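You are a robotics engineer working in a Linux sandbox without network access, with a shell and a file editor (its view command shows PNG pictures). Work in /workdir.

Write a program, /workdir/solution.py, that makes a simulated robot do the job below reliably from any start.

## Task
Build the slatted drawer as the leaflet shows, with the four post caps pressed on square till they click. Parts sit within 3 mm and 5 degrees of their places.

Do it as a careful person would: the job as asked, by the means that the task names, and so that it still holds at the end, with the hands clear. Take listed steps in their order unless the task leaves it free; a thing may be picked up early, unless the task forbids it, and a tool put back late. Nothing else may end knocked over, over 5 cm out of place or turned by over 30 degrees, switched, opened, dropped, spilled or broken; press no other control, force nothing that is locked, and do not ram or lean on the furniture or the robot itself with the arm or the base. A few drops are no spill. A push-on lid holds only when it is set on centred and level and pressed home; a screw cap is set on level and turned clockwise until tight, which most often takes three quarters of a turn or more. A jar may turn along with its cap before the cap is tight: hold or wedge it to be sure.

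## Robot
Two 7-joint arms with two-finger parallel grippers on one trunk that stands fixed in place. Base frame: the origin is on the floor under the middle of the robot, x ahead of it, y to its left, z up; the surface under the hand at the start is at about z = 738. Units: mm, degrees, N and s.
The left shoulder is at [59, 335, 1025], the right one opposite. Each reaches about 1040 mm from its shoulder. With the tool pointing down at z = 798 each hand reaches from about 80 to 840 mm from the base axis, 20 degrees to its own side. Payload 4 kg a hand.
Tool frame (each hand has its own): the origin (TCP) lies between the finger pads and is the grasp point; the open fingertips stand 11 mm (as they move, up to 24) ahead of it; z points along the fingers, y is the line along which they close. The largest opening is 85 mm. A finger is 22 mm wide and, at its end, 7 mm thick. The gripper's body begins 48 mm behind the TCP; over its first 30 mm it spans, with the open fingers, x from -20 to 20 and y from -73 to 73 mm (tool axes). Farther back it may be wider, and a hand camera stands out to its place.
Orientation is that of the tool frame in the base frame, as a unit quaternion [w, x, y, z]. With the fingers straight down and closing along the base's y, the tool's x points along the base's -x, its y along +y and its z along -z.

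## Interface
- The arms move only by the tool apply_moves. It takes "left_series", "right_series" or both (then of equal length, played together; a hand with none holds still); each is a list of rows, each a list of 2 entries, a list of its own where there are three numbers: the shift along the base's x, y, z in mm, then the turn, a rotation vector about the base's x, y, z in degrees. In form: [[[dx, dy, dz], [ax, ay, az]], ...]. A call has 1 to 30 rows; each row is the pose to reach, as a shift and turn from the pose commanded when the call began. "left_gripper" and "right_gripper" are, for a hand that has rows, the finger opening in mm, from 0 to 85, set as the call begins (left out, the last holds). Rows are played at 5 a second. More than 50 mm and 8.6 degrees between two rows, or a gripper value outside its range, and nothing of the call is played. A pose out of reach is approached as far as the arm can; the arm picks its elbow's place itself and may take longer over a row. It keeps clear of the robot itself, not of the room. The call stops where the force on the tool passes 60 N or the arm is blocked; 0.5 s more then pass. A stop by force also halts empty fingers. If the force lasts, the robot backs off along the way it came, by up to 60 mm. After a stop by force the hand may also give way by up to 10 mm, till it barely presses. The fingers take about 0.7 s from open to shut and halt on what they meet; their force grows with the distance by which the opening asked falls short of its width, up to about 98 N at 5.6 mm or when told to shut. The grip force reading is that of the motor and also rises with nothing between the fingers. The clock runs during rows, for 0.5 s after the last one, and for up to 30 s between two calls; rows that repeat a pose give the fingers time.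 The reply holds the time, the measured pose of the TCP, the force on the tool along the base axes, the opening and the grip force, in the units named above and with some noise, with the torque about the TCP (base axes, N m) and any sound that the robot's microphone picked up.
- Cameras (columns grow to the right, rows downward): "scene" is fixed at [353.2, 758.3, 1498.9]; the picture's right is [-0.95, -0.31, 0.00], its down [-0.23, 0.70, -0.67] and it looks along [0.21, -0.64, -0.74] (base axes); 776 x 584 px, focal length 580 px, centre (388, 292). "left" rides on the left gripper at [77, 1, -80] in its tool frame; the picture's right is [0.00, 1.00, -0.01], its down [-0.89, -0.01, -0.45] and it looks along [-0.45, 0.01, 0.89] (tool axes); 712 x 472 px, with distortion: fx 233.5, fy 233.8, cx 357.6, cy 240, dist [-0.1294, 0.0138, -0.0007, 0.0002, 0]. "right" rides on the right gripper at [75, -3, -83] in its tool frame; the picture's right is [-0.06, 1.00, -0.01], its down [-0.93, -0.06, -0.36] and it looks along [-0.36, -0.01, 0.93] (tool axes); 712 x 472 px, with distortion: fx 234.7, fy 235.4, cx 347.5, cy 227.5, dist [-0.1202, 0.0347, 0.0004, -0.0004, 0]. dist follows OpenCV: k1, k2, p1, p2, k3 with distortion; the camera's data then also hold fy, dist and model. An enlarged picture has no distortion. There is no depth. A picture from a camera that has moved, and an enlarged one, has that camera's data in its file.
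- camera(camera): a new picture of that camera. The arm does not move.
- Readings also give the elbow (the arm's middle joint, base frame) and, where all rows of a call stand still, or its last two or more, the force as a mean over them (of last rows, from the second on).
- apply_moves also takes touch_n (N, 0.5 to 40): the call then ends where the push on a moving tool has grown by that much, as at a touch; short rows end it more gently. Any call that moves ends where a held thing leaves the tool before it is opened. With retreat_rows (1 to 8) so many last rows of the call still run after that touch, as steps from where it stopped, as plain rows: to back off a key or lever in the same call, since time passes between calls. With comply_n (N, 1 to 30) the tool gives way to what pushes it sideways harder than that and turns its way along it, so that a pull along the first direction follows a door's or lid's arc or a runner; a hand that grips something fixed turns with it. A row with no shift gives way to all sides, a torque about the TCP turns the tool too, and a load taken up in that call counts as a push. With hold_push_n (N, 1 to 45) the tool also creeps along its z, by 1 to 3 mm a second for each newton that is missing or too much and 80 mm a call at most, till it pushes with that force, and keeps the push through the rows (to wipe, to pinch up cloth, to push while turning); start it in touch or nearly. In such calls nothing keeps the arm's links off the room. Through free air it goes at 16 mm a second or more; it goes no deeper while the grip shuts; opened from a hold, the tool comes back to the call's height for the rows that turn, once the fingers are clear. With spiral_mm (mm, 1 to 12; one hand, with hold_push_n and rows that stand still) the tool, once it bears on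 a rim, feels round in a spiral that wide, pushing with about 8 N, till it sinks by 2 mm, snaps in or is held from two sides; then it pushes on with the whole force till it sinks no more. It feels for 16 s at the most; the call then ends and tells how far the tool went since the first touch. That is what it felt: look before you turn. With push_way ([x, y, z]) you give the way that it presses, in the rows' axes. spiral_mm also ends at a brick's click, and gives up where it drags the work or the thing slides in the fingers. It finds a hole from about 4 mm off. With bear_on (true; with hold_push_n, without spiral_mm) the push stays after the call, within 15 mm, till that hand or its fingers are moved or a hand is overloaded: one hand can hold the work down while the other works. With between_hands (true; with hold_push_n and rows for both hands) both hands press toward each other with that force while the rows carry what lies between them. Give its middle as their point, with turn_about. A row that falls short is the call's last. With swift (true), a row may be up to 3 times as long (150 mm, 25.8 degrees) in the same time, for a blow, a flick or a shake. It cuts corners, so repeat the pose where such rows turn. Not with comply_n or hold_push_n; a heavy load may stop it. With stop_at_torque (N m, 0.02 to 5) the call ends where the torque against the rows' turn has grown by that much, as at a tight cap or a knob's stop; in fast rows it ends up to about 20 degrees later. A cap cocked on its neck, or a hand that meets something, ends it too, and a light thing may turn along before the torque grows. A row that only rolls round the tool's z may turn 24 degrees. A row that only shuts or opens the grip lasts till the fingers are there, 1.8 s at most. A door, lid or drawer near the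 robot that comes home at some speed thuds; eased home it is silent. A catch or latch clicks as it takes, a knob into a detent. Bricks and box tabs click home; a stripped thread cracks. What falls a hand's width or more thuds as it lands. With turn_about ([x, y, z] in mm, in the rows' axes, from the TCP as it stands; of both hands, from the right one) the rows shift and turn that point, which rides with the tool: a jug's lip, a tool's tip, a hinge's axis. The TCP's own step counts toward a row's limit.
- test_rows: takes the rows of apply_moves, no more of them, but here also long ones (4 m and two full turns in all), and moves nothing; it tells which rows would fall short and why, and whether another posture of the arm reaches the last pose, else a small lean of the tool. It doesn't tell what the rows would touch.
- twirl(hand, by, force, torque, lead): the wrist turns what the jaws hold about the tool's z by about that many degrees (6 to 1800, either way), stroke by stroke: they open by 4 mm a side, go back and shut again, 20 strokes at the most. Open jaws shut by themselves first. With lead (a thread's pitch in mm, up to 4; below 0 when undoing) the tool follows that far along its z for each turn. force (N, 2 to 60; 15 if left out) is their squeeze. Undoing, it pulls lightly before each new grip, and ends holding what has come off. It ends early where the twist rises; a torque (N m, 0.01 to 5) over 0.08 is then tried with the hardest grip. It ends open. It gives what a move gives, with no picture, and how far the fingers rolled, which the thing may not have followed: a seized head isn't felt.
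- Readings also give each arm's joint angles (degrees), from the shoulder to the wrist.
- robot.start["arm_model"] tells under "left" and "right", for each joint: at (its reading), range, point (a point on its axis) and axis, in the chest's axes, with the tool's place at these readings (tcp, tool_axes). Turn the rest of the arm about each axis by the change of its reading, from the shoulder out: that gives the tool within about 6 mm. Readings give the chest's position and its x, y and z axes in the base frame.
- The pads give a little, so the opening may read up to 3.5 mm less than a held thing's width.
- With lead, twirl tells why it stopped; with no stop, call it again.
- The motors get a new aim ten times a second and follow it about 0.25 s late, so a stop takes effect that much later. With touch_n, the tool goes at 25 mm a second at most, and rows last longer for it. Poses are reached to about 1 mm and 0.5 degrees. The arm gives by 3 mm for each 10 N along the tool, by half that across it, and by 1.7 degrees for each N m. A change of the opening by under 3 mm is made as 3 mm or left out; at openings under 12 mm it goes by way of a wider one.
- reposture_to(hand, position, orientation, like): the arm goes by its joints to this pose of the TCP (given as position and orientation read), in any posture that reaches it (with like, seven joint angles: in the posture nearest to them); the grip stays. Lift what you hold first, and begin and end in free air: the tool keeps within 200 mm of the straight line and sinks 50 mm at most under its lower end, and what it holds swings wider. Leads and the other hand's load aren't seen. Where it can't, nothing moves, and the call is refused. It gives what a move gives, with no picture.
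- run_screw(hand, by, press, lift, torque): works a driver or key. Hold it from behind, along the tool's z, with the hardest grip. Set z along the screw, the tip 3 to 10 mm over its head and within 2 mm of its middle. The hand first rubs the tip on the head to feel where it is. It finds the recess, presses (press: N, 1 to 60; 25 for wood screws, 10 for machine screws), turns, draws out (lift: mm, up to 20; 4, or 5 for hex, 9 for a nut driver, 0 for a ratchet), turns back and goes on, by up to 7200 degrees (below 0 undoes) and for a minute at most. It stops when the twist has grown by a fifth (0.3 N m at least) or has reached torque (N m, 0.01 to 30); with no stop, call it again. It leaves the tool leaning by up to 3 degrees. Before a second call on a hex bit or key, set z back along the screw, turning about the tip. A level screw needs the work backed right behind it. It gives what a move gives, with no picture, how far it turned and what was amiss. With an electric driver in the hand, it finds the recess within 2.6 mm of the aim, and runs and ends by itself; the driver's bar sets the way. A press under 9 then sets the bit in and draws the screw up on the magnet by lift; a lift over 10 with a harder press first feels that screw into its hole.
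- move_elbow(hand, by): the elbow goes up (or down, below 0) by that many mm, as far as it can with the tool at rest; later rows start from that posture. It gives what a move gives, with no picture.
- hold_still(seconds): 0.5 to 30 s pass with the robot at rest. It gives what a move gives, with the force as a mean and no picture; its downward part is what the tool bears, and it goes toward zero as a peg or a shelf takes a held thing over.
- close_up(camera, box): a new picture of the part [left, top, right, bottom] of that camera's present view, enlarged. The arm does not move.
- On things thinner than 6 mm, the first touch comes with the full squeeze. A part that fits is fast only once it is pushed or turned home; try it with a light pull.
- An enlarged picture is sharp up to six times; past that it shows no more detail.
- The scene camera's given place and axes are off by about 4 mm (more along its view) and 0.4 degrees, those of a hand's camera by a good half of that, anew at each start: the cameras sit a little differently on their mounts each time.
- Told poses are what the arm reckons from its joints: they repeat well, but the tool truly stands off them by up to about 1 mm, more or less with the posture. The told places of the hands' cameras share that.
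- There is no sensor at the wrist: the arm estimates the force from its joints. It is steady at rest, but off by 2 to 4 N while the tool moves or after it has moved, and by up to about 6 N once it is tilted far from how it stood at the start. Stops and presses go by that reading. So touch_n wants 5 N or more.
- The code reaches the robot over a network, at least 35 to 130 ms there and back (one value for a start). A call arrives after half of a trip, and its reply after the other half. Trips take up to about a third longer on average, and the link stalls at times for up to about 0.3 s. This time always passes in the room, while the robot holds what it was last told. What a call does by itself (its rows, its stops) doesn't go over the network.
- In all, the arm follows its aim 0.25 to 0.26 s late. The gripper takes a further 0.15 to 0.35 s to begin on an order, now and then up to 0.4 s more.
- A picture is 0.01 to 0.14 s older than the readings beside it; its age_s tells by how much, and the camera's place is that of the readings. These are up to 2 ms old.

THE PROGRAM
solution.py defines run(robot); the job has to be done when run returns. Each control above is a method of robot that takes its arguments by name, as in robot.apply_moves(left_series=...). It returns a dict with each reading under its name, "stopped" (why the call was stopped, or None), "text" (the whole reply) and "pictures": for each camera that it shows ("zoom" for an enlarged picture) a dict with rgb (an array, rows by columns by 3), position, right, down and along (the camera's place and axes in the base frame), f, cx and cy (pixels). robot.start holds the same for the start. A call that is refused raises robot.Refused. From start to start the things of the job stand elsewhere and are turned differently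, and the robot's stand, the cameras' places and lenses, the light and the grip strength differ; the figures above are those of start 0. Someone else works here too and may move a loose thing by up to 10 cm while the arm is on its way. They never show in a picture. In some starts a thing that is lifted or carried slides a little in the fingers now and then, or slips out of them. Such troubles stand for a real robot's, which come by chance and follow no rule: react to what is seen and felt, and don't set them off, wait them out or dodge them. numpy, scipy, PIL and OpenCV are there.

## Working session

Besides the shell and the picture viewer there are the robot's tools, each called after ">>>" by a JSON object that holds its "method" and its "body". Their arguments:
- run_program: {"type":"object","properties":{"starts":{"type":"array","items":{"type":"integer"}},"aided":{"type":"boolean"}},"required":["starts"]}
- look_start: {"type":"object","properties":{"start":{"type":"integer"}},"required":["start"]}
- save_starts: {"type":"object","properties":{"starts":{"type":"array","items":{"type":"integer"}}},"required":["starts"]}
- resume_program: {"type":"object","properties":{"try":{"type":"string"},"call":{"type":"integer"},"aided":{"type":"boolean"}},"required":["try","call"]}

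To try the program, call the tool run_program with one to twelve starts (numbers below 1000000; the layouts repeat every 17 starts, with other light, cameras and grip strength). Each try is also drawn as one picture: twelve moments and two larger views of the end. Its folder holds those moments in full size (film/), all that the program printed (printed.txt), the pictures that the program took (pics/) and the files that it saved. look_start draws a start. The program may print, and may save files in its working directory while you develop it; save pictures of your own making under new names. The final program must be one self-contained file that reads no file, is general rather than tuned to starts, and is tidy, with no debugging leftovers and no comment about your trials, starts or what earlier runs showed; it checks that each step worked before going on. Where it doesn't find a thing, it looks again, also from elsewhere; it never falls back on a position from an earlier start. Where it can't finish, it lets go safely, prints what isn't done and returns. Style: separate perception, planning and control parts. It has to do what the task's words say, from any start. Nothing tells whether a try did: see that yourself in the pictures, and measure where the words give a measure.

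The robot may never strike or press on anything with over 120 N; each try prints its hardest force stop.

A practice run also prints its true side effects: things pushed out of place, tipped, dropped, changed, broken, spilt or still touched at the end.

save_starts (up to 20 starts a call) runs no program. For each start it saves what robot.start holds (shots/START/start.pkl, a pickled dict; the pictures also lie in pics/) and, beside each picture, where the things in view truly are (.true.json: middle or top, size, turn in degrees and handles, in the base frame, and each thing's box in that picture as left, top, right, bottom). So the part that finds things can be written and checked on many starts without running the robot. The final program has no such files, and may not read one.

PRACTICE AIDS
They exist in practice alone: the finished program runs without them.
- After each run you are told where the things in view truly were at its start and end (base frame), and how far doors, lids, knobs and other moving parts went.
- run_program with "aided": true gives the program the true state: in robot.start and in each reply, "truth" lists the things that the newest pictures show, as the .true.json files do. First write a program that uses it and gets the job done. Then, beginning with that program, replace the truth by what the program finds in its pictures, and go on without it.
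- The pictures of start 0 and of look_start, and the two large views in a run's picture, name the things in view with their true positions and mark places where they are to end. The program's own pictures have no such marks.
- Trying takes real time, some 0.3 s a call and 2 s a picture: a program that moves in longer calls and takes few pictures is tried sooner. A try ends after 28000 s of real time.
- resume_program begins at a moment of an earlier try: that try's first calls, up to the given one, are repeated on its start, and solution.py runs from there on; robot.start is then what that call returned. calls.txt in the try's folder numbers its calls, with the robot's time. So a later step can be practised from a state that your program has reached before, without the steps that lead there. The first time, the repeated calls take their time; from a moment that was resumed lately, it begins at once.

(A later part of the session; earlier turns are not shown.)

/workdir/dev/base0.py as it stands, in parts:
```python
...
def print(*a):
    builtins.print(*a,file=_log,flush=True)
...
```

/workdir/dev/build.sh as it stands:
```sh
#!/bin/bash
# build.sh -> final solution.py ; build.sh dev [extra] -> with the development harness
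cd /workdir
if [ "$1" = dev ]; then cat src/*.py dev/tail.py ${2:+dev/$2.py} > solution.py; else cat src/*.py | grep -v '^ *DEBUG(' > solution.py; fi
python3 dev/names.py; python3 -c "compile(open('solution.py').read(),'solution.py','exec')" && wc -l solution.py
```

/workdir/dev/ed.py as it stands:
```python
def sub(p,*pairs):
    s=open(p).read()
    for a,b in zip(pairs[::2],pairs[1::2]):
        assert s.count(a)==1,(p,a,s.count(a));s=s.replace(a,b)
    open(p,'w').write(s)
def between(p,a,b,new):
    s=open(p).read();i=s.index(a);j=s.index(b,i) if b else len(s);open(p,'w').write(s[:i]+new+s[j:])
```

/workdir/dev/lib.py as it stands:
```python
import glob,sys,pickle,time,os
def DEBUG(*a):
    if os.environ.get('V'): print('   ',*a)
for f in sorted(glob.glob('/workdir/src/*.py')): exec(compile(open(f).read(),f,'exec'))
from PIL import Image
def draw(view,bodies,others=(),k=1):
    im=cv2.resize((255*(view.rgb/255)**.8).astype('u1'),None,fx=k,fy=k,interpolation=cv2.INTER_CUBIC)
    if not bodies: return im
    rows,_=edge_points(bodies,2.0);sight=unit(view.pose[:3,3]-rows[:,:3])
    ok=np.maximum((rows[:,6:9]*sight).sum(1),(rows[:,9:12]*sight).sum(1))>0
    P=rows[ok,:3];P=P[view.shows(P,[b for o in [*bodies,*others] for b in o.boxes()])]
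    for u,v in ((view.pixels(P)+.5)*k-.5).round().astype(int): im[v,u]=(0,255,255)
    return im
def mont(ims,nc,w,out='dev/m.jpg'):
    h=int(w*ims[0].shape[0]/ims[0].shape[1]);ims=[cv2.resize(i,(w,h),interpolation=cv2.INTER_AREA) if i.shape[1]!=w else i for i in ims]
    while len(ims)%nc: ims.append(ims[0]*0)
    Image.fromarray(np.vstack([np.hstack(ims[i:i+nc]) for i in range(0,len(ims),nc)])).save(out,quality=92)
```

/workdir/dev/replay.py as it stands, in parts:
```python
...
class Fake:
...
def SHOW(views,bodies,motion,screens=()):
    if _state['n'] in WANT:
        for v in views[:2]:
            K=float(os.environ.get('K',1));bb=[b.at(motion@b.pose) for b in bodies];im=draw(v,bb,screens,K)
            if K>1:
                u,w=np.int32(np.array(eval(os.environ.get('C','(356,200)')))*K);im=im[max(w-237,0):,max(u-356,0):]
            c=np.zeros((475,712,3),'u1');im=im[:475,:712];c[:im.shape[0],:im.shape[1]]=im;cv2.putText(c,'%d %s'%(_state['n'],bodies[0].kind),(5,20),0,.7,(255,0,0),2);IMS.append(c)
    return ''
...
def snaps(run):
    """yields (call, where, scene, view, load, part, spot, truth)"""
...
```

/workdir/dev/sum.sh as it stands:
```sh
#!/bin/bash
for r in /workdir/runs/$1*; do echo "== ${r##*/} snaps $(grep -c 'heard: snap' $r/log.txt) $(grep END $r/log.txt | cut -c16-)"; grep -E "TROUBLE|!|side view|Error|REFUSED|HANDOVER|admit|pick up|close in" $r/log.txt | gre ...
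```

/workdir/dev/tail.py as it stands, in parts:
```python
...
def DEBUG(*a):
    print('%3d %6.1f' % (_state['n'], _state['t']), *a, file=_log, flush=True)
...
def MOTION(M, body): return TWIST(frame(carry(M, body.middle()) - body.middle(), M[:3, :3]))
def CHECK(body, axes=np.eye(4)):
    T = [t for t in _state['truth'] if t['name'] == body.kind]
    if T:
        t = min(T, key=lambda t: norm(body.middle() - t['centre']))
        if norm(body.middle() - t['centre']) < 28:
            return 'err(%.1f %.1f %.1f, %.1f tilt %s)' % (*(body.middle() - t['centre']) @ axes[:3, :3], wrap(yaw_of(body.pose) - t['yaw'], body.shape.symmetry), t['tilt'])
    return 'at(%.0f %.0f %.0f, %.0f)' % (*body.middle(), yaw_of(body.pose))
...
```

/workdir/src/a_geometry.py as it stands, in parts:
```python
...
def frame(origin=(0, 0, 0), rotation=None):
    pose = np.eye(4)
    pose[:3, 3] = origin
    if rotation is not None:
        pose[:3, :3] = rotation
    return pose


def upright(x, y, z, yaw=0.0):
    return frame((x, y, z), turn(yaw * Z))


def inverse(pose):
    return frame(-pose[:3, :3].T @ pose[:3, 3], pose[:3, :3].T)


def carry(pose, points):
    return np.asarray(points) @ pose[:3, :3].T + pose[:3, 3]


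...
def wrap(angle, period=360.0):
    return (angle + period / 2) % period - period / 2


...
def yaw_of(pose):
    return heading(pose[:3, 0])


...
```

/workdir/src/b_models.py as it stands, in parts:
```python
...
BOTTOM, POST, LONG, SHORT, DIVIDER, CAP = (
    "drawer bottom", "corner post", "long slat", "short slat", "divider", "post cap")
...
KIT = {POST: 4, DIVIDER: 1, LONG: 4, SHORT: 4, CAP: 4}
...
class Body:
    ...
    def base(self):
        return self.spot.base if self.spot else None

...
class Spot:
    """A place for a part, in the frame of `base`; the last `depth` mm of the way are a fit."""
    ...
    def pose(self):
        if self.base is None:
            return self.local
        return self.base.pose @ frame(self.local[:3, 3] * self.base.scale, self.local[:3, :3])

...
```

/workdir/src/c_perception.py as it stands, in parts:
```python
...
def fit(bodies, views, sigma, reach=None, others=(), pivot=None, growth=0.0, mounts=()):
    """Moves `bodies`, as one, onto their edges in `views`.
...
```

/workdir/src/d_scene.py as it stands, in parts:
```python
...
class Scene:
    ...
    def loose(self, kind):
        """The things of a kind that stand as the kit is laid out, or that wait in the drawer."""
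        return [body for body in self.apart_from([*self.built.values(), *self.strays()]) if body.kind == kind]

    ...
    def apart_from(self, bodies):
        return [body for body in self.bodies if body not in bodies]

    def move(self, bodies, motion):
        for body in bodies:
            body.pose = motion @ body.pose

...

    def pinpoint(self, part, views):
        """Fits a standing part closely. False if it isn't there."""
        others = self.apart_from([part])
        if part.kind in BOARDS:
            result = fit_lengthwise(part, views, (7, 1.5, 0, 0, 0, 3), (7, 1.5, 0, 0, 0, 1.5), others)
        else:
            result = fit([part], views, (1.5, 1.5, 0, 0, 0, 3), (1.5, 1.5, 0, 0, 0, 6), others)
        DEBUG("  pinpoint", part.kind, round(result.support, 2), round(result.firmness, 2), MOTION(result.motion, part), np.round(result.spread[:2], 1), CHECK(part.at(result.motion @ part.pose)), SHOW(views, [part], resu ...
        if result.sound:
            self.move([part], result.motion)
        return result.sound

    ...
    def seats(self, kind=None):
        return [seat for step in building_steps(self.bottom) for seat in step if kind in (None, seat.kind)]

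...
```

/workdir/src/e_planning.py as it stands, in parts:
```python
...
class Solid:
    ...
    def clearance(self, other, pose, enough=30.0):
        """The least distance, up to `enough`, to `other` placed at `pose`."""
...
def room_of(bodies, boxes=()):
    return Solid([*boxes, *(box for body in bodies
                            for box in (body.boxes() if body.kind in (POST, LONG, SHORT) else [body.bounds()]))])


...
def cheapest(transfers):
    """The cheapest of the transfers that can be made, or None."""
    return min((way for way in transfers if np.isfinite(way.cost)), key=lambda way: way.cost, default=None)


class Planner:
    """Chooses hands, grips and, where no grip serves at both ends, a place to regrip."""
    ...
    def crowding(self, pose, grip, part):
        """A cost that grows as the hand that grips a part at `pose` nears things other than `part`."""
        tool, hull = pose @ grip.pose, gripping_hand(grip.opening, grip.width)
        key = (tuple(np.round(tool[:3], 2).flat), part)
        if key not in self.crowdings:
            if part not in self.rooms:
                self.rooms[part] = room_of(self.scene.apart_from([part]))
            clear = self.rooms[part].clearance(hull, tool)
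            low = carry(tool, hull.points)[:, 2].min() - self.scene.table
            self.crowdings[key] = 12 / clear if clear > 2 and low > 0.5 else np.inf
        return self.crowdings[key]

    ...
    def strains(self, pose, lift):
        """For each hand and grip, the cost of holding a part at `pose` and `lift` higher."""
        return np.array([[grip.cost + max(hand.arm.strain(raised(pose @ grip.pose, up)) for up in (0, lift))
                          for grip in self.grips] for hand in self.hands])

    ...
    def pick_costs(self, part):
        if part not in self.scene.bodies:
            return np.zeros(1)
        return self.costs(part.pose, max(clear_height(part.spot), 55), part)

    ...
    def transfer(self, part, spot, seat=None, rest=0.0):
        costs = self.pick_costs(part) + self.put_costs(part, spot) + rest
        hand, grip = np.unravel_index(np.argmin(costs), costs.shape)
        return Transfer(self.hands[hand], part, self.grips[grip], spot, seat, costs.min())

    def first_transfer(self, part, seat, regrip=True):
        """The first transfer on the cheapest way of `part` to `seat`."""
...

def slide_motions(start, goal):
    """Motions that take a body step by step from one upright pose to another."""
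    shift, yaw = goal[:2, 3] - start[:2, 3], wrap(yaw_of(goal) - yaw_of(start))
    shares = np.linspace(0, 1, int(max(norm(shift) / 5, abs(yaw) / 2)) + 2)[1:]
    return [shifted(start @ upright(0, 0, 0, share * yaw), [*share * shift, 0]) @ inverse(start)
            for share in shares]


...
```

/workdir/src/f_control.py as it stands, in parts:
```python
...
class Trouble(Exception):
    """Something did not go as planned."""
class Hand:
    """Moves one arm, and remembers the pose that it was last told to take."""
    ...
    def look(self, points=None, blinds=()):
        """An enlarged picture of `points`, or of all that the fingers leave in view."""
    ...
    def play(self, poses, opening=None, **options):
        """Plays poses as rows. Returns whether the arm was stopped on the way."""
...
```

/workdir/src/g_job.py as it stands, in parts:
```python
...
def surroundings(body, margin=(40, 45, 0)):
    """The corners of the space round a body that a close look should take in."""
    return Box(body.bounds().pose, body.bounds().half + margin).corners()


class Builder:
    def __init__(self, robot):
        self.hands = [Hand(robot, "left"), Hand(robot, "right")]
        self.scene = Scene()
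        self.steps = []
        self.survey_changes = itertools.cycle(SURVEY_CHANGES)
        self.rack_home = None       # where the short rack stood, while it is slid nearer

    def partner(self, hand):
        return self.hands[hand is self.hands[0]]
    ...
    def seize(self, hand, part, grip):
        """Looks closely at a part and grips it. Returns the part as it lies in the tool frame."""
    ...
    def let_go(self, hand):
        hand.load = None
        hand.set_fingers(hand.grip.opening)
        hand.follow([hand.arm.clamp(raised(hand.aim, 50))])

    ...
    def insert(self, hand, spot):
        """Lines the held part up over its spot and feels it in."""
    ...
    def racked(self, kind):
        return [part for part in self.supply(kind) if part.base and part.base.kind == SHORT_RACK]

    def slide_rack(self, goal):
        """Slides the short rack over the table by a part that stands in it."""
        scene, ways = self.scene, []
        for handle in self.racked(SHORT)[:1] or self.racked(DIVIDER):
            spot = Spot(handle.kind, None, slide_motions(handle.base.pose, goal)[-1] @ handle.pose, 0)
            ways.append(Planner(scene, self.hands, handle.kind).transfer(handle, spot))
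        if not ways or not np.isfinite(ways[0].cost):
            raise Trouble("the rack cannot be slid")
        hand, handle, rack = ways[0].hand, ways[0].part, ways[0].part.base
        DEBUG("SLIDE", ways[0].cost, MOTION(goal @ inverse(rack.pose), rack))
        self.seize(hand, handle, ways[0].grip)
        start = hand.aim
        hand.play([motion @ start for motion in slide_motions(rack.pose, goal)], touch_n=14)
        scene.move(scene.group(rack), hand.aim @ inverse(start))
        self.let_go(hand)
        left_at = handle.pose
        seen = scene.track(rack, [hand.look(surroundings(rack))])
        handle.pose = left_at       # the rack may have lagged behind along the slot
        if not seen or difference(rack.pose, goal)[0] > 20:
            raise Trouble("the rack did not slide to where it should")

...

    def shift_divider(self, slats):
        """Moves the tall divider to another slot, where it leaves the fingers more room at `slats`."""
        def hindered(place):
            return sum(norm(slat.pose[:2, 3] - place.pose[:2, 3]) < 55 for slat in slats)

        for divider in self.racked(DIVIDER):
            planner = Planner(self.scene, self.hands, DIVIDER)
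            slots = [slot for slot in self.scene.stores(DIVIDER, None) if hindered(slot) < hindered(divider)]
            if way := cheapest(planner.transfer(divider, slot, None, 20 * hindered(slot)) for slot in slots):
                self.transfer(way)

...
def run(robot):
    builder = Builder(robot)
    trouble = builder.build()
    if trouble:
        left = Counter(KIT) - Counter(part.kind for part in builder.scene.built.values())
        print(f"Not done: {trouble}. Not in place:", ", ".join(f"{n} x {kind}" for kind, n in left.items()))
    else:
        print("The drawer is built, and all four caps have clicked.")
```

```bash
cd /workdir && dev/sum.sh 026 | cut -c1-160 | grep -v "side view" | head -60; grep -E "SLIDE|track (short rack|drawer bottom)|TROUBLE|TRANSFER" runs/026_start219/log.txt | awk '$1>115' | cut -c1-130 | awk '/SLIDE|TROUBLE|TRANSFER/{print;next} {gsub(/\[/,""); if($8>3||$8<-3||$9>3||$9<-3) print}' | head -40
```

```text
== 026_start205 snaps 4 cpu 58 n=15 worst shift 2.2 long slat yaw 1 corner post tilt 0 corner post
== 026_start206 snaps 4 cpu 47 n=15 worst shift 2.5 short slat yaw 1 corner post tilt 0 corner post
300  615.6 TROUBLE no post cap can be taken to its place
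== 026_start207 snaps 4 cpu 57 n=15 worst shift 2.1 long slat yaw 1 corner post tilt 0 corner post
315  648.1 TROUBLE a post cap is not where it was seen
== 026_start208 snaps 4 cpu 48 n=15 worst shift 1.6 short slat yaw 1 corner post tilt 0 corner post
== 026_start209 snaps 4 cpu 43 n=15 worst shift 1.6 post cap yaw 0 corner post tilt 0 corner post
== 026_start210 snaps 4 cpu 50 n=15 worst shift 1.7 corner post yaw 1 corner post tilt 0 corner post
== 026_start211 snaps 4 cpu 50 n=15 worst shift 1.8 long slat yaw 1 corner post tilt 0 corner post
== 026_start212 snaps 4 cpu 46 n=15 worst shift 1.7 short slat yaw 0 corner post tilt 0 corner post
== 026_start213 snaps 4 cpu 50 n=15 worst shift 1.9 corner post yaw 0 corner post tilt 0 corner post
269  540.6 TROUBLE a post cap is not where it was seen
== 026_start219 snaps 0 cpu 85 n=15 worst shift 433.6 post cap yaw 26 post cap tilt 2 corner post
 66  132.8 TROUBLE the drawer bottom is not where it was seen
301  613.3 TROUBLE the rack did not slide to where it should
345  681.4 TROUBLE the rack did not slide to where it should
389  747.9 TROUBLE the rack did not slide to where it should
434  816.2 TROUBLE the rack did not slide to where it should
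479  881.0 TROUBLE the rack did not slide to where it should
523  940.4 TROUBLE the rack did not slide to where it should
129  233.2 TRANSFER corner post right tilt 0 cost 0.8 seat [116.  71.   0.]
142  257.0 TRANSFER corner post right tilt 0 cost 0.8 seat [-116.   71.    0.]
157  287.8 SLIDE 9.283950391782323 [0.0 0.0 0.0 | 0.1 -0.0 -32.0]
167  313.0 TRANSFER short slat right tilt 10 cost 6.1 seat [-116.    0.    0.]
182  350.6 TRANSFER short slat left tilt 0 cost 2.5 seat [116.   0.   0.]
197  388.8 TRANSFER long slat left tilt 0 cost 2.5 seat [ 0. 71.  0.]
211  419.9 TRANSFER long slat left tilt 0 cost 2.5 seat [  0. -71.   0.]
225  451.6 TRANSFER divider right tilt 20 cost 12.3 stopover [ 0. 68. 28.]
239  478.9 TRANSFER short slat left tilt 10 cost 12.8 seat [-116.    0.   45.]
253  513.8 TRANSFER short slat left tilt 0 cost 3.1 seat [116.   0.  45.]
266  543.7 TRANSFER long slat left tilt 0 cost 2.4 seat [ 0. 71. 45.]
279  570.1 TRANSFER long slat left tilt 0 cost 2.4 seat [  0. -71.  45.]
292  597.7 SLIDE 0.8 [3.6 3.6 0.3 | 0.1 0.0 30.4]
301  613.3 TROUBLE the rack did not slide to where it should
335  654.6 SLIDE 0.8 [-2.3 -12.5 0.2 | -0.0 -0.2 0.8]
345  681.4 TROUBLE the rack did not slide to where it should
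379  720.7 SLIDE 0.8 [-1.6 -12.3 0.2 | -0.0 -0.2 0.4]
389  747.9 TROUBLE the rack did not slide to where it should
424  792.1   track short rack 0.83 0.74 2.2 11.1 0.9 | 0.1 -0.2 -0.4] 0.1 0.1 0.2] 
424  792.1 SLIDE 0.8670780802945084 [-2.2 -11.1 -1.0 | -0.1 0.2 0.4]
434  816.2 TROUBLE the rack did not slide to where it should
468  857.6   track drawer bottom 0.88 0.88 -1.0 -5.2 -2.0 | -0.1 -0.1 -2.2] 0.1 0.1 0.1] 
468  857.6   track short rack 0.67 0.39 1.5 5.1 0.1 | 0.2 0.4 0.3] 0.1 0.2 0.2] 
468  857.6 SLIDE 0.8 [-1.4 -5.1 -0.7 | -0.3 -0.0 -0.3]
472  871.5   track short rack 0.91 0.86 0.4 7.8 -0.4 | -0.0 -0.3 -0.5] 0.1 0.1 0.2] 
479  881.0 TROUBLE the rack did not slide to where it should
513  920.3   track drawer bottom 0.77 0.72 -1.6 -5.1 -2.3 | 0.5 0.0 -2.4] 0.1 0.1 0.2] 
513  920.3   track short rack 0.64 0.35 1.8 4.5 0.8 | 0.1 0.4 -0.0] 0.2 0.2 0.3] 
513  920.3 SLIDE 0.8 [-1.7 -4.4 -1.3 | -0.3 -0.2 0.0]
516  930.7   track short rack 0.92 0.84 0.9 7.6 -0.2 | -0.0 -0.2 -0.1] 0.1 0.1 0.2] 
523  940.4 TROUBLE the rack did not slide to where it should
523  940.4 SLIDE 0.9154563099289438 [0.0 0.1 -0.3 | -0.3 0.1 0.0]
```

View /workdir/runs/026_start219/film.png

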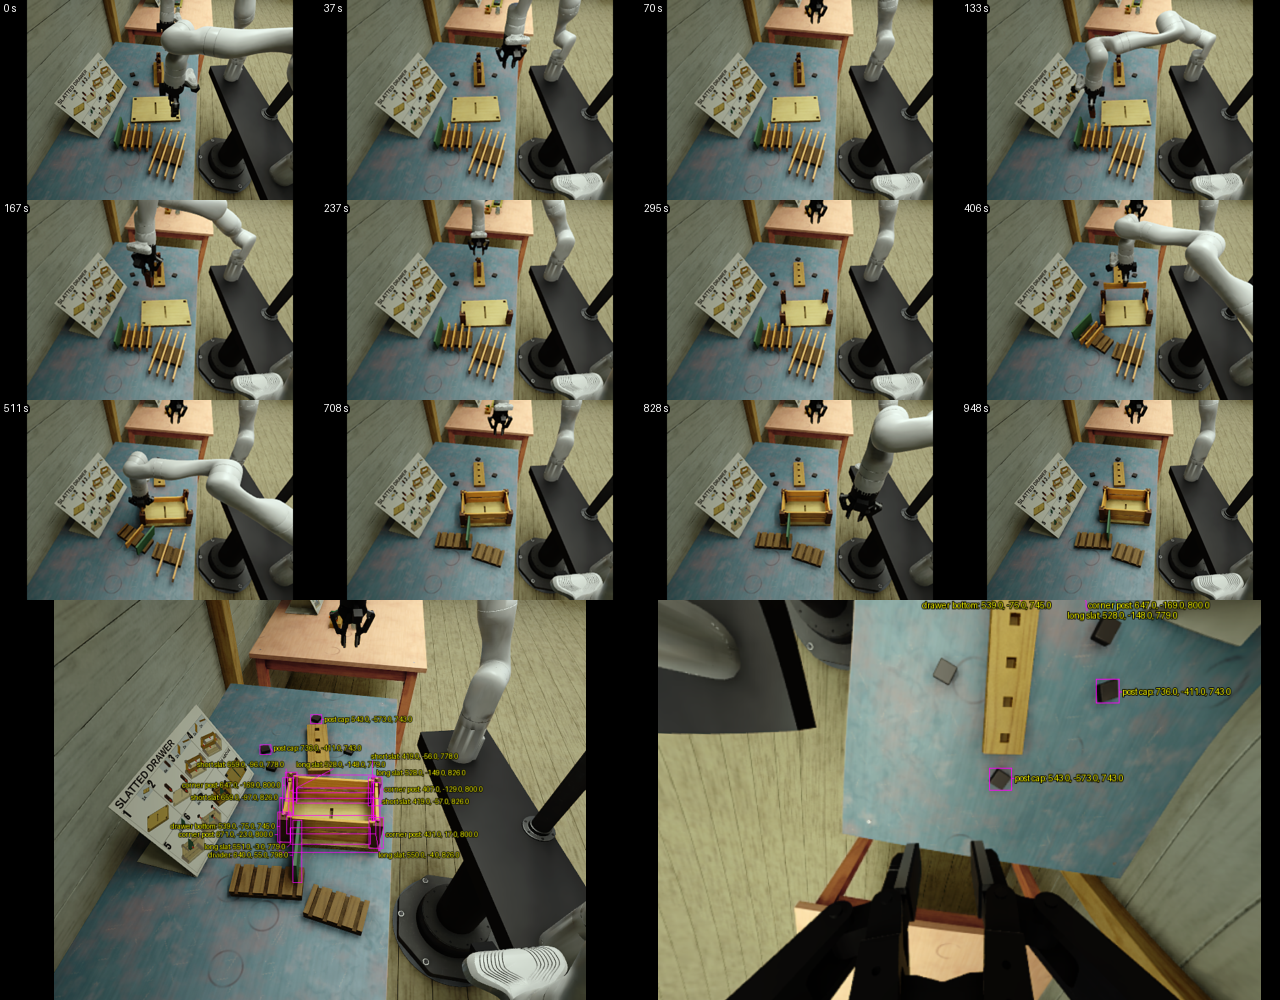

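```bash
cd /workdir && for r in 025_start204 025_start217 017_start13; do grep -A5 SLIDE runs/$r/log.txt | grep -E "SLIDE|track" | cut -c1-110; done; grep -B4 -m1 "TROUBLE no post cap" runs/026_start206/log.txt | cut -c1-150; grep -A22 stock runs/026_start206/log.txt | grep -E "^   post cap|stock"; grep "find post cap" runs/026_start206/log.txt | awk '$(NF-3)>0.45' | cut -c1-100; grep -B2 TROUBLE runs/026_start207/log.txt runs/026_start213/log.txt | cut -c1-150;  grep -A22 stock runs/026_start2{07,13}/log.txt | grep -E "   post cap|stock"
```

```text
115  221.1 SLIDE 2.4201716435293643 [-84.8 30.0 -0.0 | 0.0 0.0 0.0]
118  231.5   track short rack 0.9 0.78 [-0.4 -0.1 -0.9 | -0.0 -0.0 -0.1] [0.1 0.1 0.1] 
125  244.5   track short rack 0.91 0.75 [-0.1 -0.2 0.0 | 0.1 -0.1 -0.1] [0.1 0.1 0.1] 
247  515.5 SLIDE 0.8 [84.4 -29.7 0.3 | -0.0 -0.3 -0.3]
249  519.2   track short rack 0.87 0.75 [-0.3 0.3 -0.9 | -0.0 -0.0 -0.0] [0.1 0.1 0.2] 
256  532.3   track short rack 0.9 0.81 [-0.9 -0.6 -0.7 | 0.0 0.0 -0.2] [0.1 0.1 0.2] 
154  270.2 SLIDE 2.4655663120345137 [-78.4 15.9 0.0 | 0.0 0.1 -32.0]
158  284.6   track short rack 0.95 0.89 [0.4 0.1 -0.8 | -0.1 0.1 -0.1] [0.1 0.1 0.1] 
165  296.6   track short rack 0.92 0.88 [0.6 1.1 -0.7 | -0.1 0.1 0.9] [0.1 0.1 0.1] 
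290  553.2 SLIDE 1.0621511491538969 [78.0 -16.6 0.2 | 0.3 -0.2 31.4]
292  556.1   track short rack 0.93 0.88 [-0.1 0.1 -0.2 | -0.0 -0.0 0.0] [0.1 0.1 0.2] 
299  568.2   track short rack 0.91 0.87 [-1.1 -1.6 -0.3 | -0.1 -0.3 -0.7] [0.1 0.1 0.2] 
192  378.1 SLIDE 2.5300371872331033 [-78.4 15.8 -0.2 | 0.1 0.1 -32.0]
195  390.0   track short rack 0.96 0.91 [0.6 -0.1 -1.2 | -0.1 0.0 -0.0] [0.1 0.1 0.1] 
202  402.5   track short rack 0.92 0.89 [1.3 0.5 -0.3 | -0.1 0.1 1.1] [0.1 0.1 0.1] 
457  952.4 SLIDE 1.0832716897906174 [77.2 -16.0 0.6 | 0.3 -0.4 31.1]
459  956.3   track short rack 0.91 0.84 [-0.4 -0.0 -0.4 | 0.1 0.1 0.3] [0.1 0.1 0.2] 
466  968.6   track short rack 0.91 0.87 [-0.8 -0.8 -0.6 | -0.1 -0.2 -0.7] [0.1 0.1 0.2] 
296  611.7    ! apply_moves heard: snap
296  611.7   pressed 20 True [ 0.6  0.1 -1.1] [0.2, 0.9, 1.0] True
300  615.6   track drawer bottom 0.91 0.89 [-0.0 0.1 -2.1 | -0.0 0.1 0.1] [0.1 0.1 0.2] 
300  615.6   confirm post cap 0.99 0.98 0.2 0.1 at(408 90 857, 107) 
300  615.6 TROUBLE no post cap can be taken to its place
 59  106.0 stock 
   post cap err(-0.3 -1.3 -2.1, 0.2 tilt 0) 
   post cap at(691 -208 740, 64) 
   post cap at(706 114 741, 37) 
   post cap err(-1.7 0.7 0.6, -0.6 tilt 0)
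334  655.9 stock 
   post cap err(-1.8 -0.7 0.0, 0.7 tilt 0) 
   post cap at(691 -208 741, 64) 
   post cap err(0.0 0.3 -1.7, -0.1 tilt 0) 
   post cap at(409 90 857, 107)
 59  106.0 find post cap [744. -46. 750.] 30 0.97 0.97 [0.3 0.2]
 59  106.0 find post cap [702. 114. 750.] 40 0.93 0.92 [0.2 0.2]
 59  106.0 find post cap [364. 566. 750.] 60 0.47 0.47 [0.8 0.9]
 59  106.0 find post cap [656. 174. 750.] 20 0.92 0.91 [0.2 0.1]
 59  106.0 find post cap [ 690. -208.  750.] 70 0.96 0.95 [0.2 0.3]
runs/026_start207/log.txt-312  640.3 TRANSFER post cap right tilt 0 cost 4.1 seat [-116.  -71.   91.]
runs/026_start207/log.txt-315  648.1   track post cap 0.01 0.01 [-1.5 -2.1 0.0 | 0.0 -0.0 -0.1] [2.2 2.4 0.7] 
runs/026_start207/log.txt:315  648.1 TROUBLE a post cap is not where it was seen
--
runs/026_start213/log.txt-266  531.7 TRANSFER post cap right tilt 0 cost 4.3 seat [-116.   71.   91.]
runs/026_start213/log.txt-269  540.6   track post cap 0.17 0.14 [5.8 -5.8 -0.0 | -0.0 -0.0 -2.8] [0.7 0.6 0.7] 
runs/026_start213/log.txt:269  540.6 TROUBLE a post cap is not where it was seen
runs/026_start207/log.txt: 58   99.6 stock 
runs/026_start207/log.txt-   post cap err(0.8 -0.6 -0.0, -0.2 tilt 0) 
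runs/026_start207/log.txt-   post cap at(712 -91 754, 9) 
runs/026_start207/log.txt-   post cap at(500 -265 754, 23) 
runs/026_start207/log.txt-   post cap err(0.8 0.0 -0.3, -0.3 tilt 0)
runs/026_start207/log.txt:349  688.5 stock 
runs/026_start207/log.txt-   post cap err(0.8 -0.0 -1.1, -0.2 tilt 0) 
runs/026_start207/log.txt-   post cap at(474 96 863, 96) 
runs/026_start207/log.txt-   post cap err(0.2 0.6 -1.1, -0.2 tilt 0) 
runs/026_start207/log.txt-   post cap at(549 -307 754, 22)
runs/026_start213/log.txt: 58   96.2 stock 
runs/026_start213/log.txt-   post cap err(0.9 0.1 1.0, 0.4 tilt 0) 
runs/026_start213/log.txt-   post cap at(362 -25 744, 11) 
runs/026_start213/log.txt-   post cap err(0.6 0.6 0.3, 0.4 tilt 0) 
runs/026_start213/log.txt-   post cap at(495 -442 745, 79)
runs/026_start213/log.txt:303  580.4 stock 
runs/026_start213/log.txt-   post cap err(0.6 0.0 0.8, 0.3 tilt 0) 
runs/026_start213/log.txt-   post cap at(362 -25 744, 11) 
runs/026_start213/log.txt-   post cap at(495 -442 745, 79) 
runs/026_start213/log.txt-   post cap err(-0.2 0.3 0.4, -0.3 tilt 0)
```

```bash
cd /workdir && cat > dev/t25.py <<'E'
exec(open('/workdir/dev/replay.py').read())
R=Fake(sys.argv[1]);H=[Hand(R,'left'),Hand(R,'right')]
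for s in snaps(sys.argv[1]):
    if s.i==int(sys.argv[2]):
        S=s.S;P=Planner(S,H,CAP);print(S.table)
        for c in S.loose(CAP): print(np.round(c.pose[:3,3],1),c.base,np.round(P.pick_costs(c).min(1),1),[round(float(P.first_transfer(c,q).cost),1) for q in S.seats(CAP)])
E
OMP_NUM_THREADS=1 python3 dev/t25.py 026_start206 300; grep -E "calibration|TRANSFER post cap" runs/026_start206/log.txt | cut -c1-220; grep -h "calibration [01]" runs/02[56]*/log.txt | cut -c12-200
```

```text
734.9355976003521
[746.7 -45.3 732.5] None [inf inf] [inf, inf, inf, inf]
[ 691.1 -208.3  732.6] None [inf inf] [inf, inf, inf, inf]
[407.9  89.5 849.3] Body(kind='drawer bottom', pose=array([[-2.91750097e-01, -9.56476864e-01, -5.82151909e-03,
         4.44459685e+02],
       [ 9.56479695e-01, -2.91774108e-01,  3.80312194e-03,
         2.28431463e+02],
       [-5.33616668e-03, -4.45860360e-03,  9.99975823e-01,
         7.52992089e+02],
       [ 0.00000000e+00,  0.00000000e+00,  0.00000000e+00,
         1.00000000e+00]]), scale=np.float64(1.058071772331918), spot=None) [3.5 3.5] [inf, 7.1, 8.5, 0.0]
 59  106.0 calibration start 1.0581 [ 4.430e+02  2.289e+02  7.536e+02  0.000e+00 -1.000e-01 -9.000e-01
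 59  106.0 calibration 1.0581 734.9 0.93 [-0.1 -1.8 6.4 | -0.2 0.0 0.0] [0.1 -1.5 6.7 | 0.1 -0.3 0.2] err(-0.1 0.2 -1.1, 0.2 tilt 0) ['true 1.0698 [735.0, 754.0]']
266  559.9 TRANSFER post cap left tilt 0 cost 4.0 seat [-116.  -71.   91.]
283  588.8 TRANSFER post cap left tilt 0 cost 4.0 seat [-116.   71.   91.]
334  655.9 TRANSFER post cap left tilt 20 cost 9.7 seat [116. -71.  91.]
352  690.0 TRANSFER post cap right tilt 10 cost 5.3 seat [116.  71.  91.]
calibration 0.9463 738.5 0.95 [1.4 0.6 0.3 | 0.0 0.1 -0.0] [0.2 -2.5 -4.2 | -0.1 0.0 0.0] err(-0.4 0.3 -0.4, 0.0 tilt 0) ['true 0.9465 [738.0, 756.0]']
calibration 0.9695 737.8 0.95 [1.0 2.8 2.5 | 0.1 0.2 0.1] [1.3 -2.7 0.1 | -0.1 -0.0 0.3] err(0.7 -0.0 0.0, 0.2 tilt 0) ['true 0.9721 [737.0, 755.0]']
calibration 0.9345 737.7 0.94 [0.2 -0.6 -1.3 | 0.2 0.2 0.1] [1.2 0.9 -0.8 | -0.2 0.1 0.1] err(-0.0 0.4 -0.3, 0.4 tilt 0) ['true 0.9395 [738.0, 755.0]']
calibration 1.0055 747.5 0.92 [1.9 2.9 2.6 | -0.0 0.3 -0.1] [-1.5 -1.6 -1.4 | 0.1 0.0 0.2] err(0.8 -0.6 -0.9, -0.7 tilt 0) ['true 1.0070 [747.0, 766.0]']
calibration 0.9656 741.5 0.94 [2.2 2.6 -1.9 | -0.1 0.1 0.0] [1.6 -2.1 -2.1 | -0.1 0.2 -0.4] err(-1.6 0.2 -0.3, 0.2 tilt 0) ['true 0.9698 [741.0, 758.0]']
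calibration 0.9463 750.2 0.88 [1.0 -0.1 5.7 | -0.1 0.2 0.2] [1.8 -1.6 4.1 | -0.0 -0.0 -0.2] at(593 -23 758, 71) ['true 0.9512 [749.0, 767.0]']
calibration 0.9273 731.4 0.95 [1.7 0.0 4.7 | 0.2 0.1 0.0] [-1.0 1.0 -1.3 | 0.1 0.1 0.1] err(0.1 0.5 -0.7, -0.3 tilt 0) ['true 0.9302 [731.0, 748.0]']
calibration 1.0538 735.5 0.94 [1.1 -0.6 -4.6 | 0.1 0.0 0.1] [-1.0 -0.5 -0.7 | 0.3 0.0 0.3] err(1.1 0.0 -0.5, -0.5 tilt 0) ['true 1.0581 [736.0, 755.0]']
calibration 1.0564 743.2 0.95 [2.9 -0.3 -7.0 | -0.1 0.1 0.2] [-1.1 -0.7 -5.2 | 0.1 0.1 0.1] err(0.9 -0.3 0.2, -0.4 tilt 0) ['true 1.0581 [743.0, 762.0]']
calibration 0.9374 736.9 0.95 [1.1 2.1 -2.9 | 0.1 0.1 0.2] [-0.9 -2.9 -6.1 | -0.0 0.0 0.1] err(0.0 0.4 -1.1, -0.2 tilt 0) ['true 0.9395 [737.0, 754.0]']
calibration 1.0581 734.9 0.93 [-0.1 -1.8 6.4 | -0.2 0.0 0.0] [0.1 -1.5 6.7 | 0.1 -0.3 0.2] err(-0.1 0.2 -1.1, 0.2 tilt 0) ['true 1.0698 [735.0, 754.0]']
calibration 1.0096 746.8 0.95 [1.6 -0.4 2.0 | 0.0 -0.2 -0.3] [-0.3 2.8 -0.7 | -0.1 -0.1 0.0] err(0.7 -0.2 -0.6, 0.3 tilt 0) ['true 1.0116 [747.0, 765.0]']
calibration 1.0572 743.1 0.94 [2.9 2.4 -4.8 | 0.1 -0.1 0.0] [0.6 0.8 -1.3 | 0.1 0.2 -0.2] err(1.0 -0.5 0.1, 0.1 tilt 0) ['true 1.0581 [743.0, 762.0]']
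calibration 0.9895 730.2 0.95 [1.6 0.6 2.6 | 0.1 -0.1 -0.1] [0.6 -1.2 6.0 | 0.1 0.1 0.2] err(0.3 0.3 -0.4, -0.4 tilt 0) ['true 0.9884 [730.0, 748.0]']
calibration 0.9573 748.6 0.95 [3.3 2.4 -0.6 | -0.1 -0.1 0.1] [-0.0 -1.3 -0.4 | -0.2 -0.2 0.2] err(0.0 -0.4 -0.2, -0.2 tilt 0) ['true 0.9581 [749.0, 766.0]']
calibration 0.9376 743.8 0.95 [1.6 3.7 -2.3 | -0.1 0.1 -0.2] [0.4 1.1 1.0 | -0.0 -0.0 -0.2] err(-0.1 0.1 -1.2, 0.4 tilt 0) ['true 0.9395 [744.0, 761.0]']
calibration 1.0088 731.1 0.96 [1.7 0.9 -1.4 | 0.1 0.2 -0.2] [-2.1 0.4 -2.0 | 0.3 0.1 0.0] err(-1.4 0.1 -0.4, 0.1 tilt 0) ['true 1.0116 [731.0, 749.0]']
calibration 0.9694 737.6 0.95 [1.0 2.8 2.7 | 0.1 0.2 0.1] [1.4 -2.8 0.2 | -0.1 -0.0 0.3] err(0.8 0.0 -0.1, 0.2 tilt 0) ['true 0.9721 [737.0, 755.0]']
calibration 1.053 735.5 0.91 [1.2 -0.4 -4.3 | 0.2 0.0 0.1] [-1.1 -0.7 -0.4 | 0.3 0.0 0.3] at(596 -92 744, 177) ['true 1.0581 [736.0, 755.0]']
```

```bash
cd /workdir && python3 - <<'E'
import sys; sys.path.insert(0,'dev')
from ed import *
sub('src/e_planning.py','.min() - self.scene.table\n            self.crowdings','.min() - min(self.scene.table, pose[2, 3])\n            self.crowdings')
between('src/e_planning.py','def slide_motions',None,'''def slide_motions(rack, distance, yaw):
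    """The steps of an arc square to a rack's slots, the only way that a part in it can lead it."""
    shares = np.linspace(0, 1, int(max(abs(distance) / 5, abs(yaw) / 2)) + 2)[1:]
    halves = [upright(0, 0, 0, share * yaw / 2) for share in shares]
    return [rack.pose @ half @ frame(share * distance * Y) @ half @ inverse(rack.pose)
            for share, half in zip(shares, halves)]


def slide_nearer(scene, hands, farthest):
    """The slide that brings a rack's `farthest` part within reach; no steps if it can stay."""
    group, planner = scene.group(farthest), Planner(scene, hands, farthest.kind)
    rack, room, load = group[0], room_of(scene.apart_from(group)), room_of(group)
    best, best_cost = [], planner.strains(farthest.pose, 55).min() - 7
    for distance, yaw in itertools.product(range(0, 140, 10), sorted(range(-32, 33, 8), key=abs)):
        motions = slide_motions(rack, -distance * np.sign(rack.pose[0, 1]), yaw)
        cost = distance / 60 + abs(yaw) / 12
        if cost < best_cost:
            cost += planner.strains(motions[-1] @ farthest.pose, 55).min()
        if cost < best_cost and min(room.clearance(load, motion) for motion in motions[::-3]) > 5:
            best, best_cost = motions, cost
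    return best


def slide_back(scene, rack, home):
    """The slide of a rack toward `home`, as far as its way is free; no steps if it is as good as there."""
    group, yaw = scene.group(rack), wrap(yaw_of(home) - yaw_of(rack.pose), 180)
    room, load = room_of(scene.apart_from(group)), room_of(group)
    distance = carry(inverse(rack.pose @ upright(0, 0, 0, yaw / 2)), home[:3, 3])[1]
    motions = list(itertools.takewhile(lambda motion: room.clearance(load, motion) > 2,
                                       slide_motions(rack, distance, yaw)))
    return motions if len(motions) > 3 else []
''')
between('src/g_job.py','    def slide_rack','    def shift_divider','''    def slide_rack(self, motions):
        """Slides the short rack over the table by a part that stands in it."""
        scene = self.scene
        way = cheapest(Planner(scene, self.hands, part.kind).transfer(part, Spot(part.kind, None, motions[-1] @ part.pose, 0))
                       for part in self.racked(SHORT)[:1] or self.racked(DIVIDER))
        if not way:
            raise Trouble("the rack cannot be slid")
        hand, handle, rack = way.hand, way.part, way.part.base
        DEBUG("SLIDE", way.cost, MOTION(motions[-1], rack))
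        self.seize(hand, handle, way.grip)
        start = hand.aim
        stopped = hand.play([motion @ start for motion in motions], touch_n=14)
        scene.move(scene.group(rack), hand.aim @ inverse(start))
        self.let_go(hand)
        if not scene.track_led(rack, handle, [hand.look(surroundings(rack))]) or stopped:
            raise Trouble("the rack did not slide to where it should")

    def fetch_rack(self):
        """Brings the short rack nearer, if its farthest part is out of reach."""
        parts = self.racked(SHORT) + self.racked(DIVIDER)
        if len(parts) == KIT[SHORT] + KIT[DIVIDER]:
            if motions := slide_nearer(self.scene, self.hands, max(parts, key=lambda part: part.pose[0, 3])):
                self.rack_home = parts[0].base.pose if self.rack_home is None else self.rack_home
                self.slide_rack(motions)

    def return_rack(self):
        parts = self.racked(SHORT) + self.racked(DIVIDER)
        if parts and self.rack_home is not None:
            if motions := slide_back(self.scene, parts[0].base, self.rack_home):
                self.slide_rack(motions)
            self.rack_home = None

''')
sub('src/d_scene.py','''    def pinpoint(''','''    def track_led(self, rack, handle, views):
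        """Finds a rack that was slid by `handle`, and that may have strayed along that part's slot."""
        rest = [body for body in self.group(rack) if body is not handle]
        result = fit(rest, views, (12, 2, 0.7, 0.1, 0.1, 3), (24, 2, 0, 0, 0, 3), self.apart_from(rest))
        DEBUG("  track led", round(result.support, 2), round(result.firmness, 2), MOTION(result.motion, rack), SHOW(views, rest, result.motion))
        if result.sound:
            self.move(rest, result.motion)
        return result.sound

    def pinpoint(''')
E
cat > dev/t30.py <<'E'
exec(open('/workdir/dev/replay.py').read())
_log=sys.stdout
for run in sys.argv[1:]:
    R=Fake(run);H=[Hand(R,'left'),Hand(R,'right')];del R;n=0;part=None
    for s in snaps(run):
        S=s.S
        if s.where[:3]==['seize','slide_rack','fetch_rack']:
            t0=time.time();far=max(S.group(s.part)[1:],key=lambda p:p.pose[0,3]);m=slide_nearer(S,H,far);P=Planner(S,H,far.kind)
            print(run,len(m),MOTION(m[-1],far.base),round(P.strains(far.pose,55).min(),1),round(P.strains(m[-1]@far.pose,55).min(),1),round(time.time()-t0,1))
        if s.where[:2]==['seize','slide_rack']: part=s.raw['part']
        if s.where[0]=='slide_rack' and n<3:
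            n+=1;h=S.bodies[part];S.track_led(h.base,h,[s.mk()]);print([CHECK(b) for b in S.group(h)[1:] if b is not h][:1])
E
OMP_NUM_THREADS=1 python3 dev/t30.py 026_start219 025_start219 025_start217 025_start204
```

```text
026_start219 17 [-0.0 0.0 0.0 | 0.1 -0.0 -32.0] inf 4.6 3.2
167    0.0   track led 0.75 0.58 [-2.6 -2.6 -0.3 | 0.0 -0.0 2.4] 
['err(-0.1 -0.2 -0.2, -0.0 tilt 0)']
301    0.0   track led 0.9 0.88 [2.0 12.9 0.1 | 0.0 0.0 -0.8] 
[]
345    0.0   track led 0.91 0.88 [1.7 12.7 0.1 | -0.0 0.0 -0.4] 
[]
025_start219 17 [-9.9 -1.3 -0.0 | -0.0 -0.0 32.0] inf 2.8 2.6
129    0.0   track led 0.76 0.57 [-2.5 6.2 -0.4 | 0.1 0.0 -2.1] 
['err(0.6 0.1 -0.0, 0.5 tilt 0)']
862    0.0   track led 0.9 0.83 [0.0 -0.0 0.5 | -0.1 -0.3 1.3] 
['err(0.2 0.4 0.3, -0.0 tilt 0)']
025_start217 19 [-79.9 41.5 0.1 | 0.0 0.1 -32.0] inf 1.1 1.3
165    0.0   track led 0.95 0.9 [0.6 1.2 0.3 | -0.0 0.1 1.1] 
['err(0.2 0.2 0.4, -0.2 tilt 0)']
299    0.0   track led 0.91 0.88 [-0.8 -1.7 0.1 | -0.0 -0.0 -1.0] 
[]
025_start204 19 [-84.8 30.0 -0.0 | 0.0 0.0 0.0] inf 0.0 0.5
125    0.0   track led 0.91 0.77 [0.0 -0.3 0.7 | 0.1 -0.1 -0.0] 
['err(-0.5 0.5 0.6, -0.3 tilt 0)']
256    0.0   track led 0.86 0.8 [-1.0 -0.6 0.1 | -0.0 -0.0 -0.3] 
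[]
```

```bash
cd /workdir && python3 - <<'E'
import sys; sys.path.insert(0,'dev')
from ed import *
sub('src/g_job.py','''while it is slid nearer
''','''while it is slid nearer
        self.rack_tries = 3         # how often sliding it back may still hold the job up
''','''        if parts and self.rack_home is not None:
''','''        if parts and self.rack_home is not None and self.rack_tries:
            self.rack_tries -= 1
''','''        print("The drawer is built, and all four caps have clicked.")''','''        print("The drawer is built, and all four caps have clicked.")
    if builder.rack_home is not None:
        print("Not done: the short rack is not back in its place.")''')
E
tail -c 200 src/g_job.py; dev/build.sh dev
```

```text
eft.items()))
    else:
        print("The drawer is built, and all four caps have clicked.")
    if builder.rack_home is not None:
        print("Not done: the short rack is not back in its place.")
2647 solution.py
```

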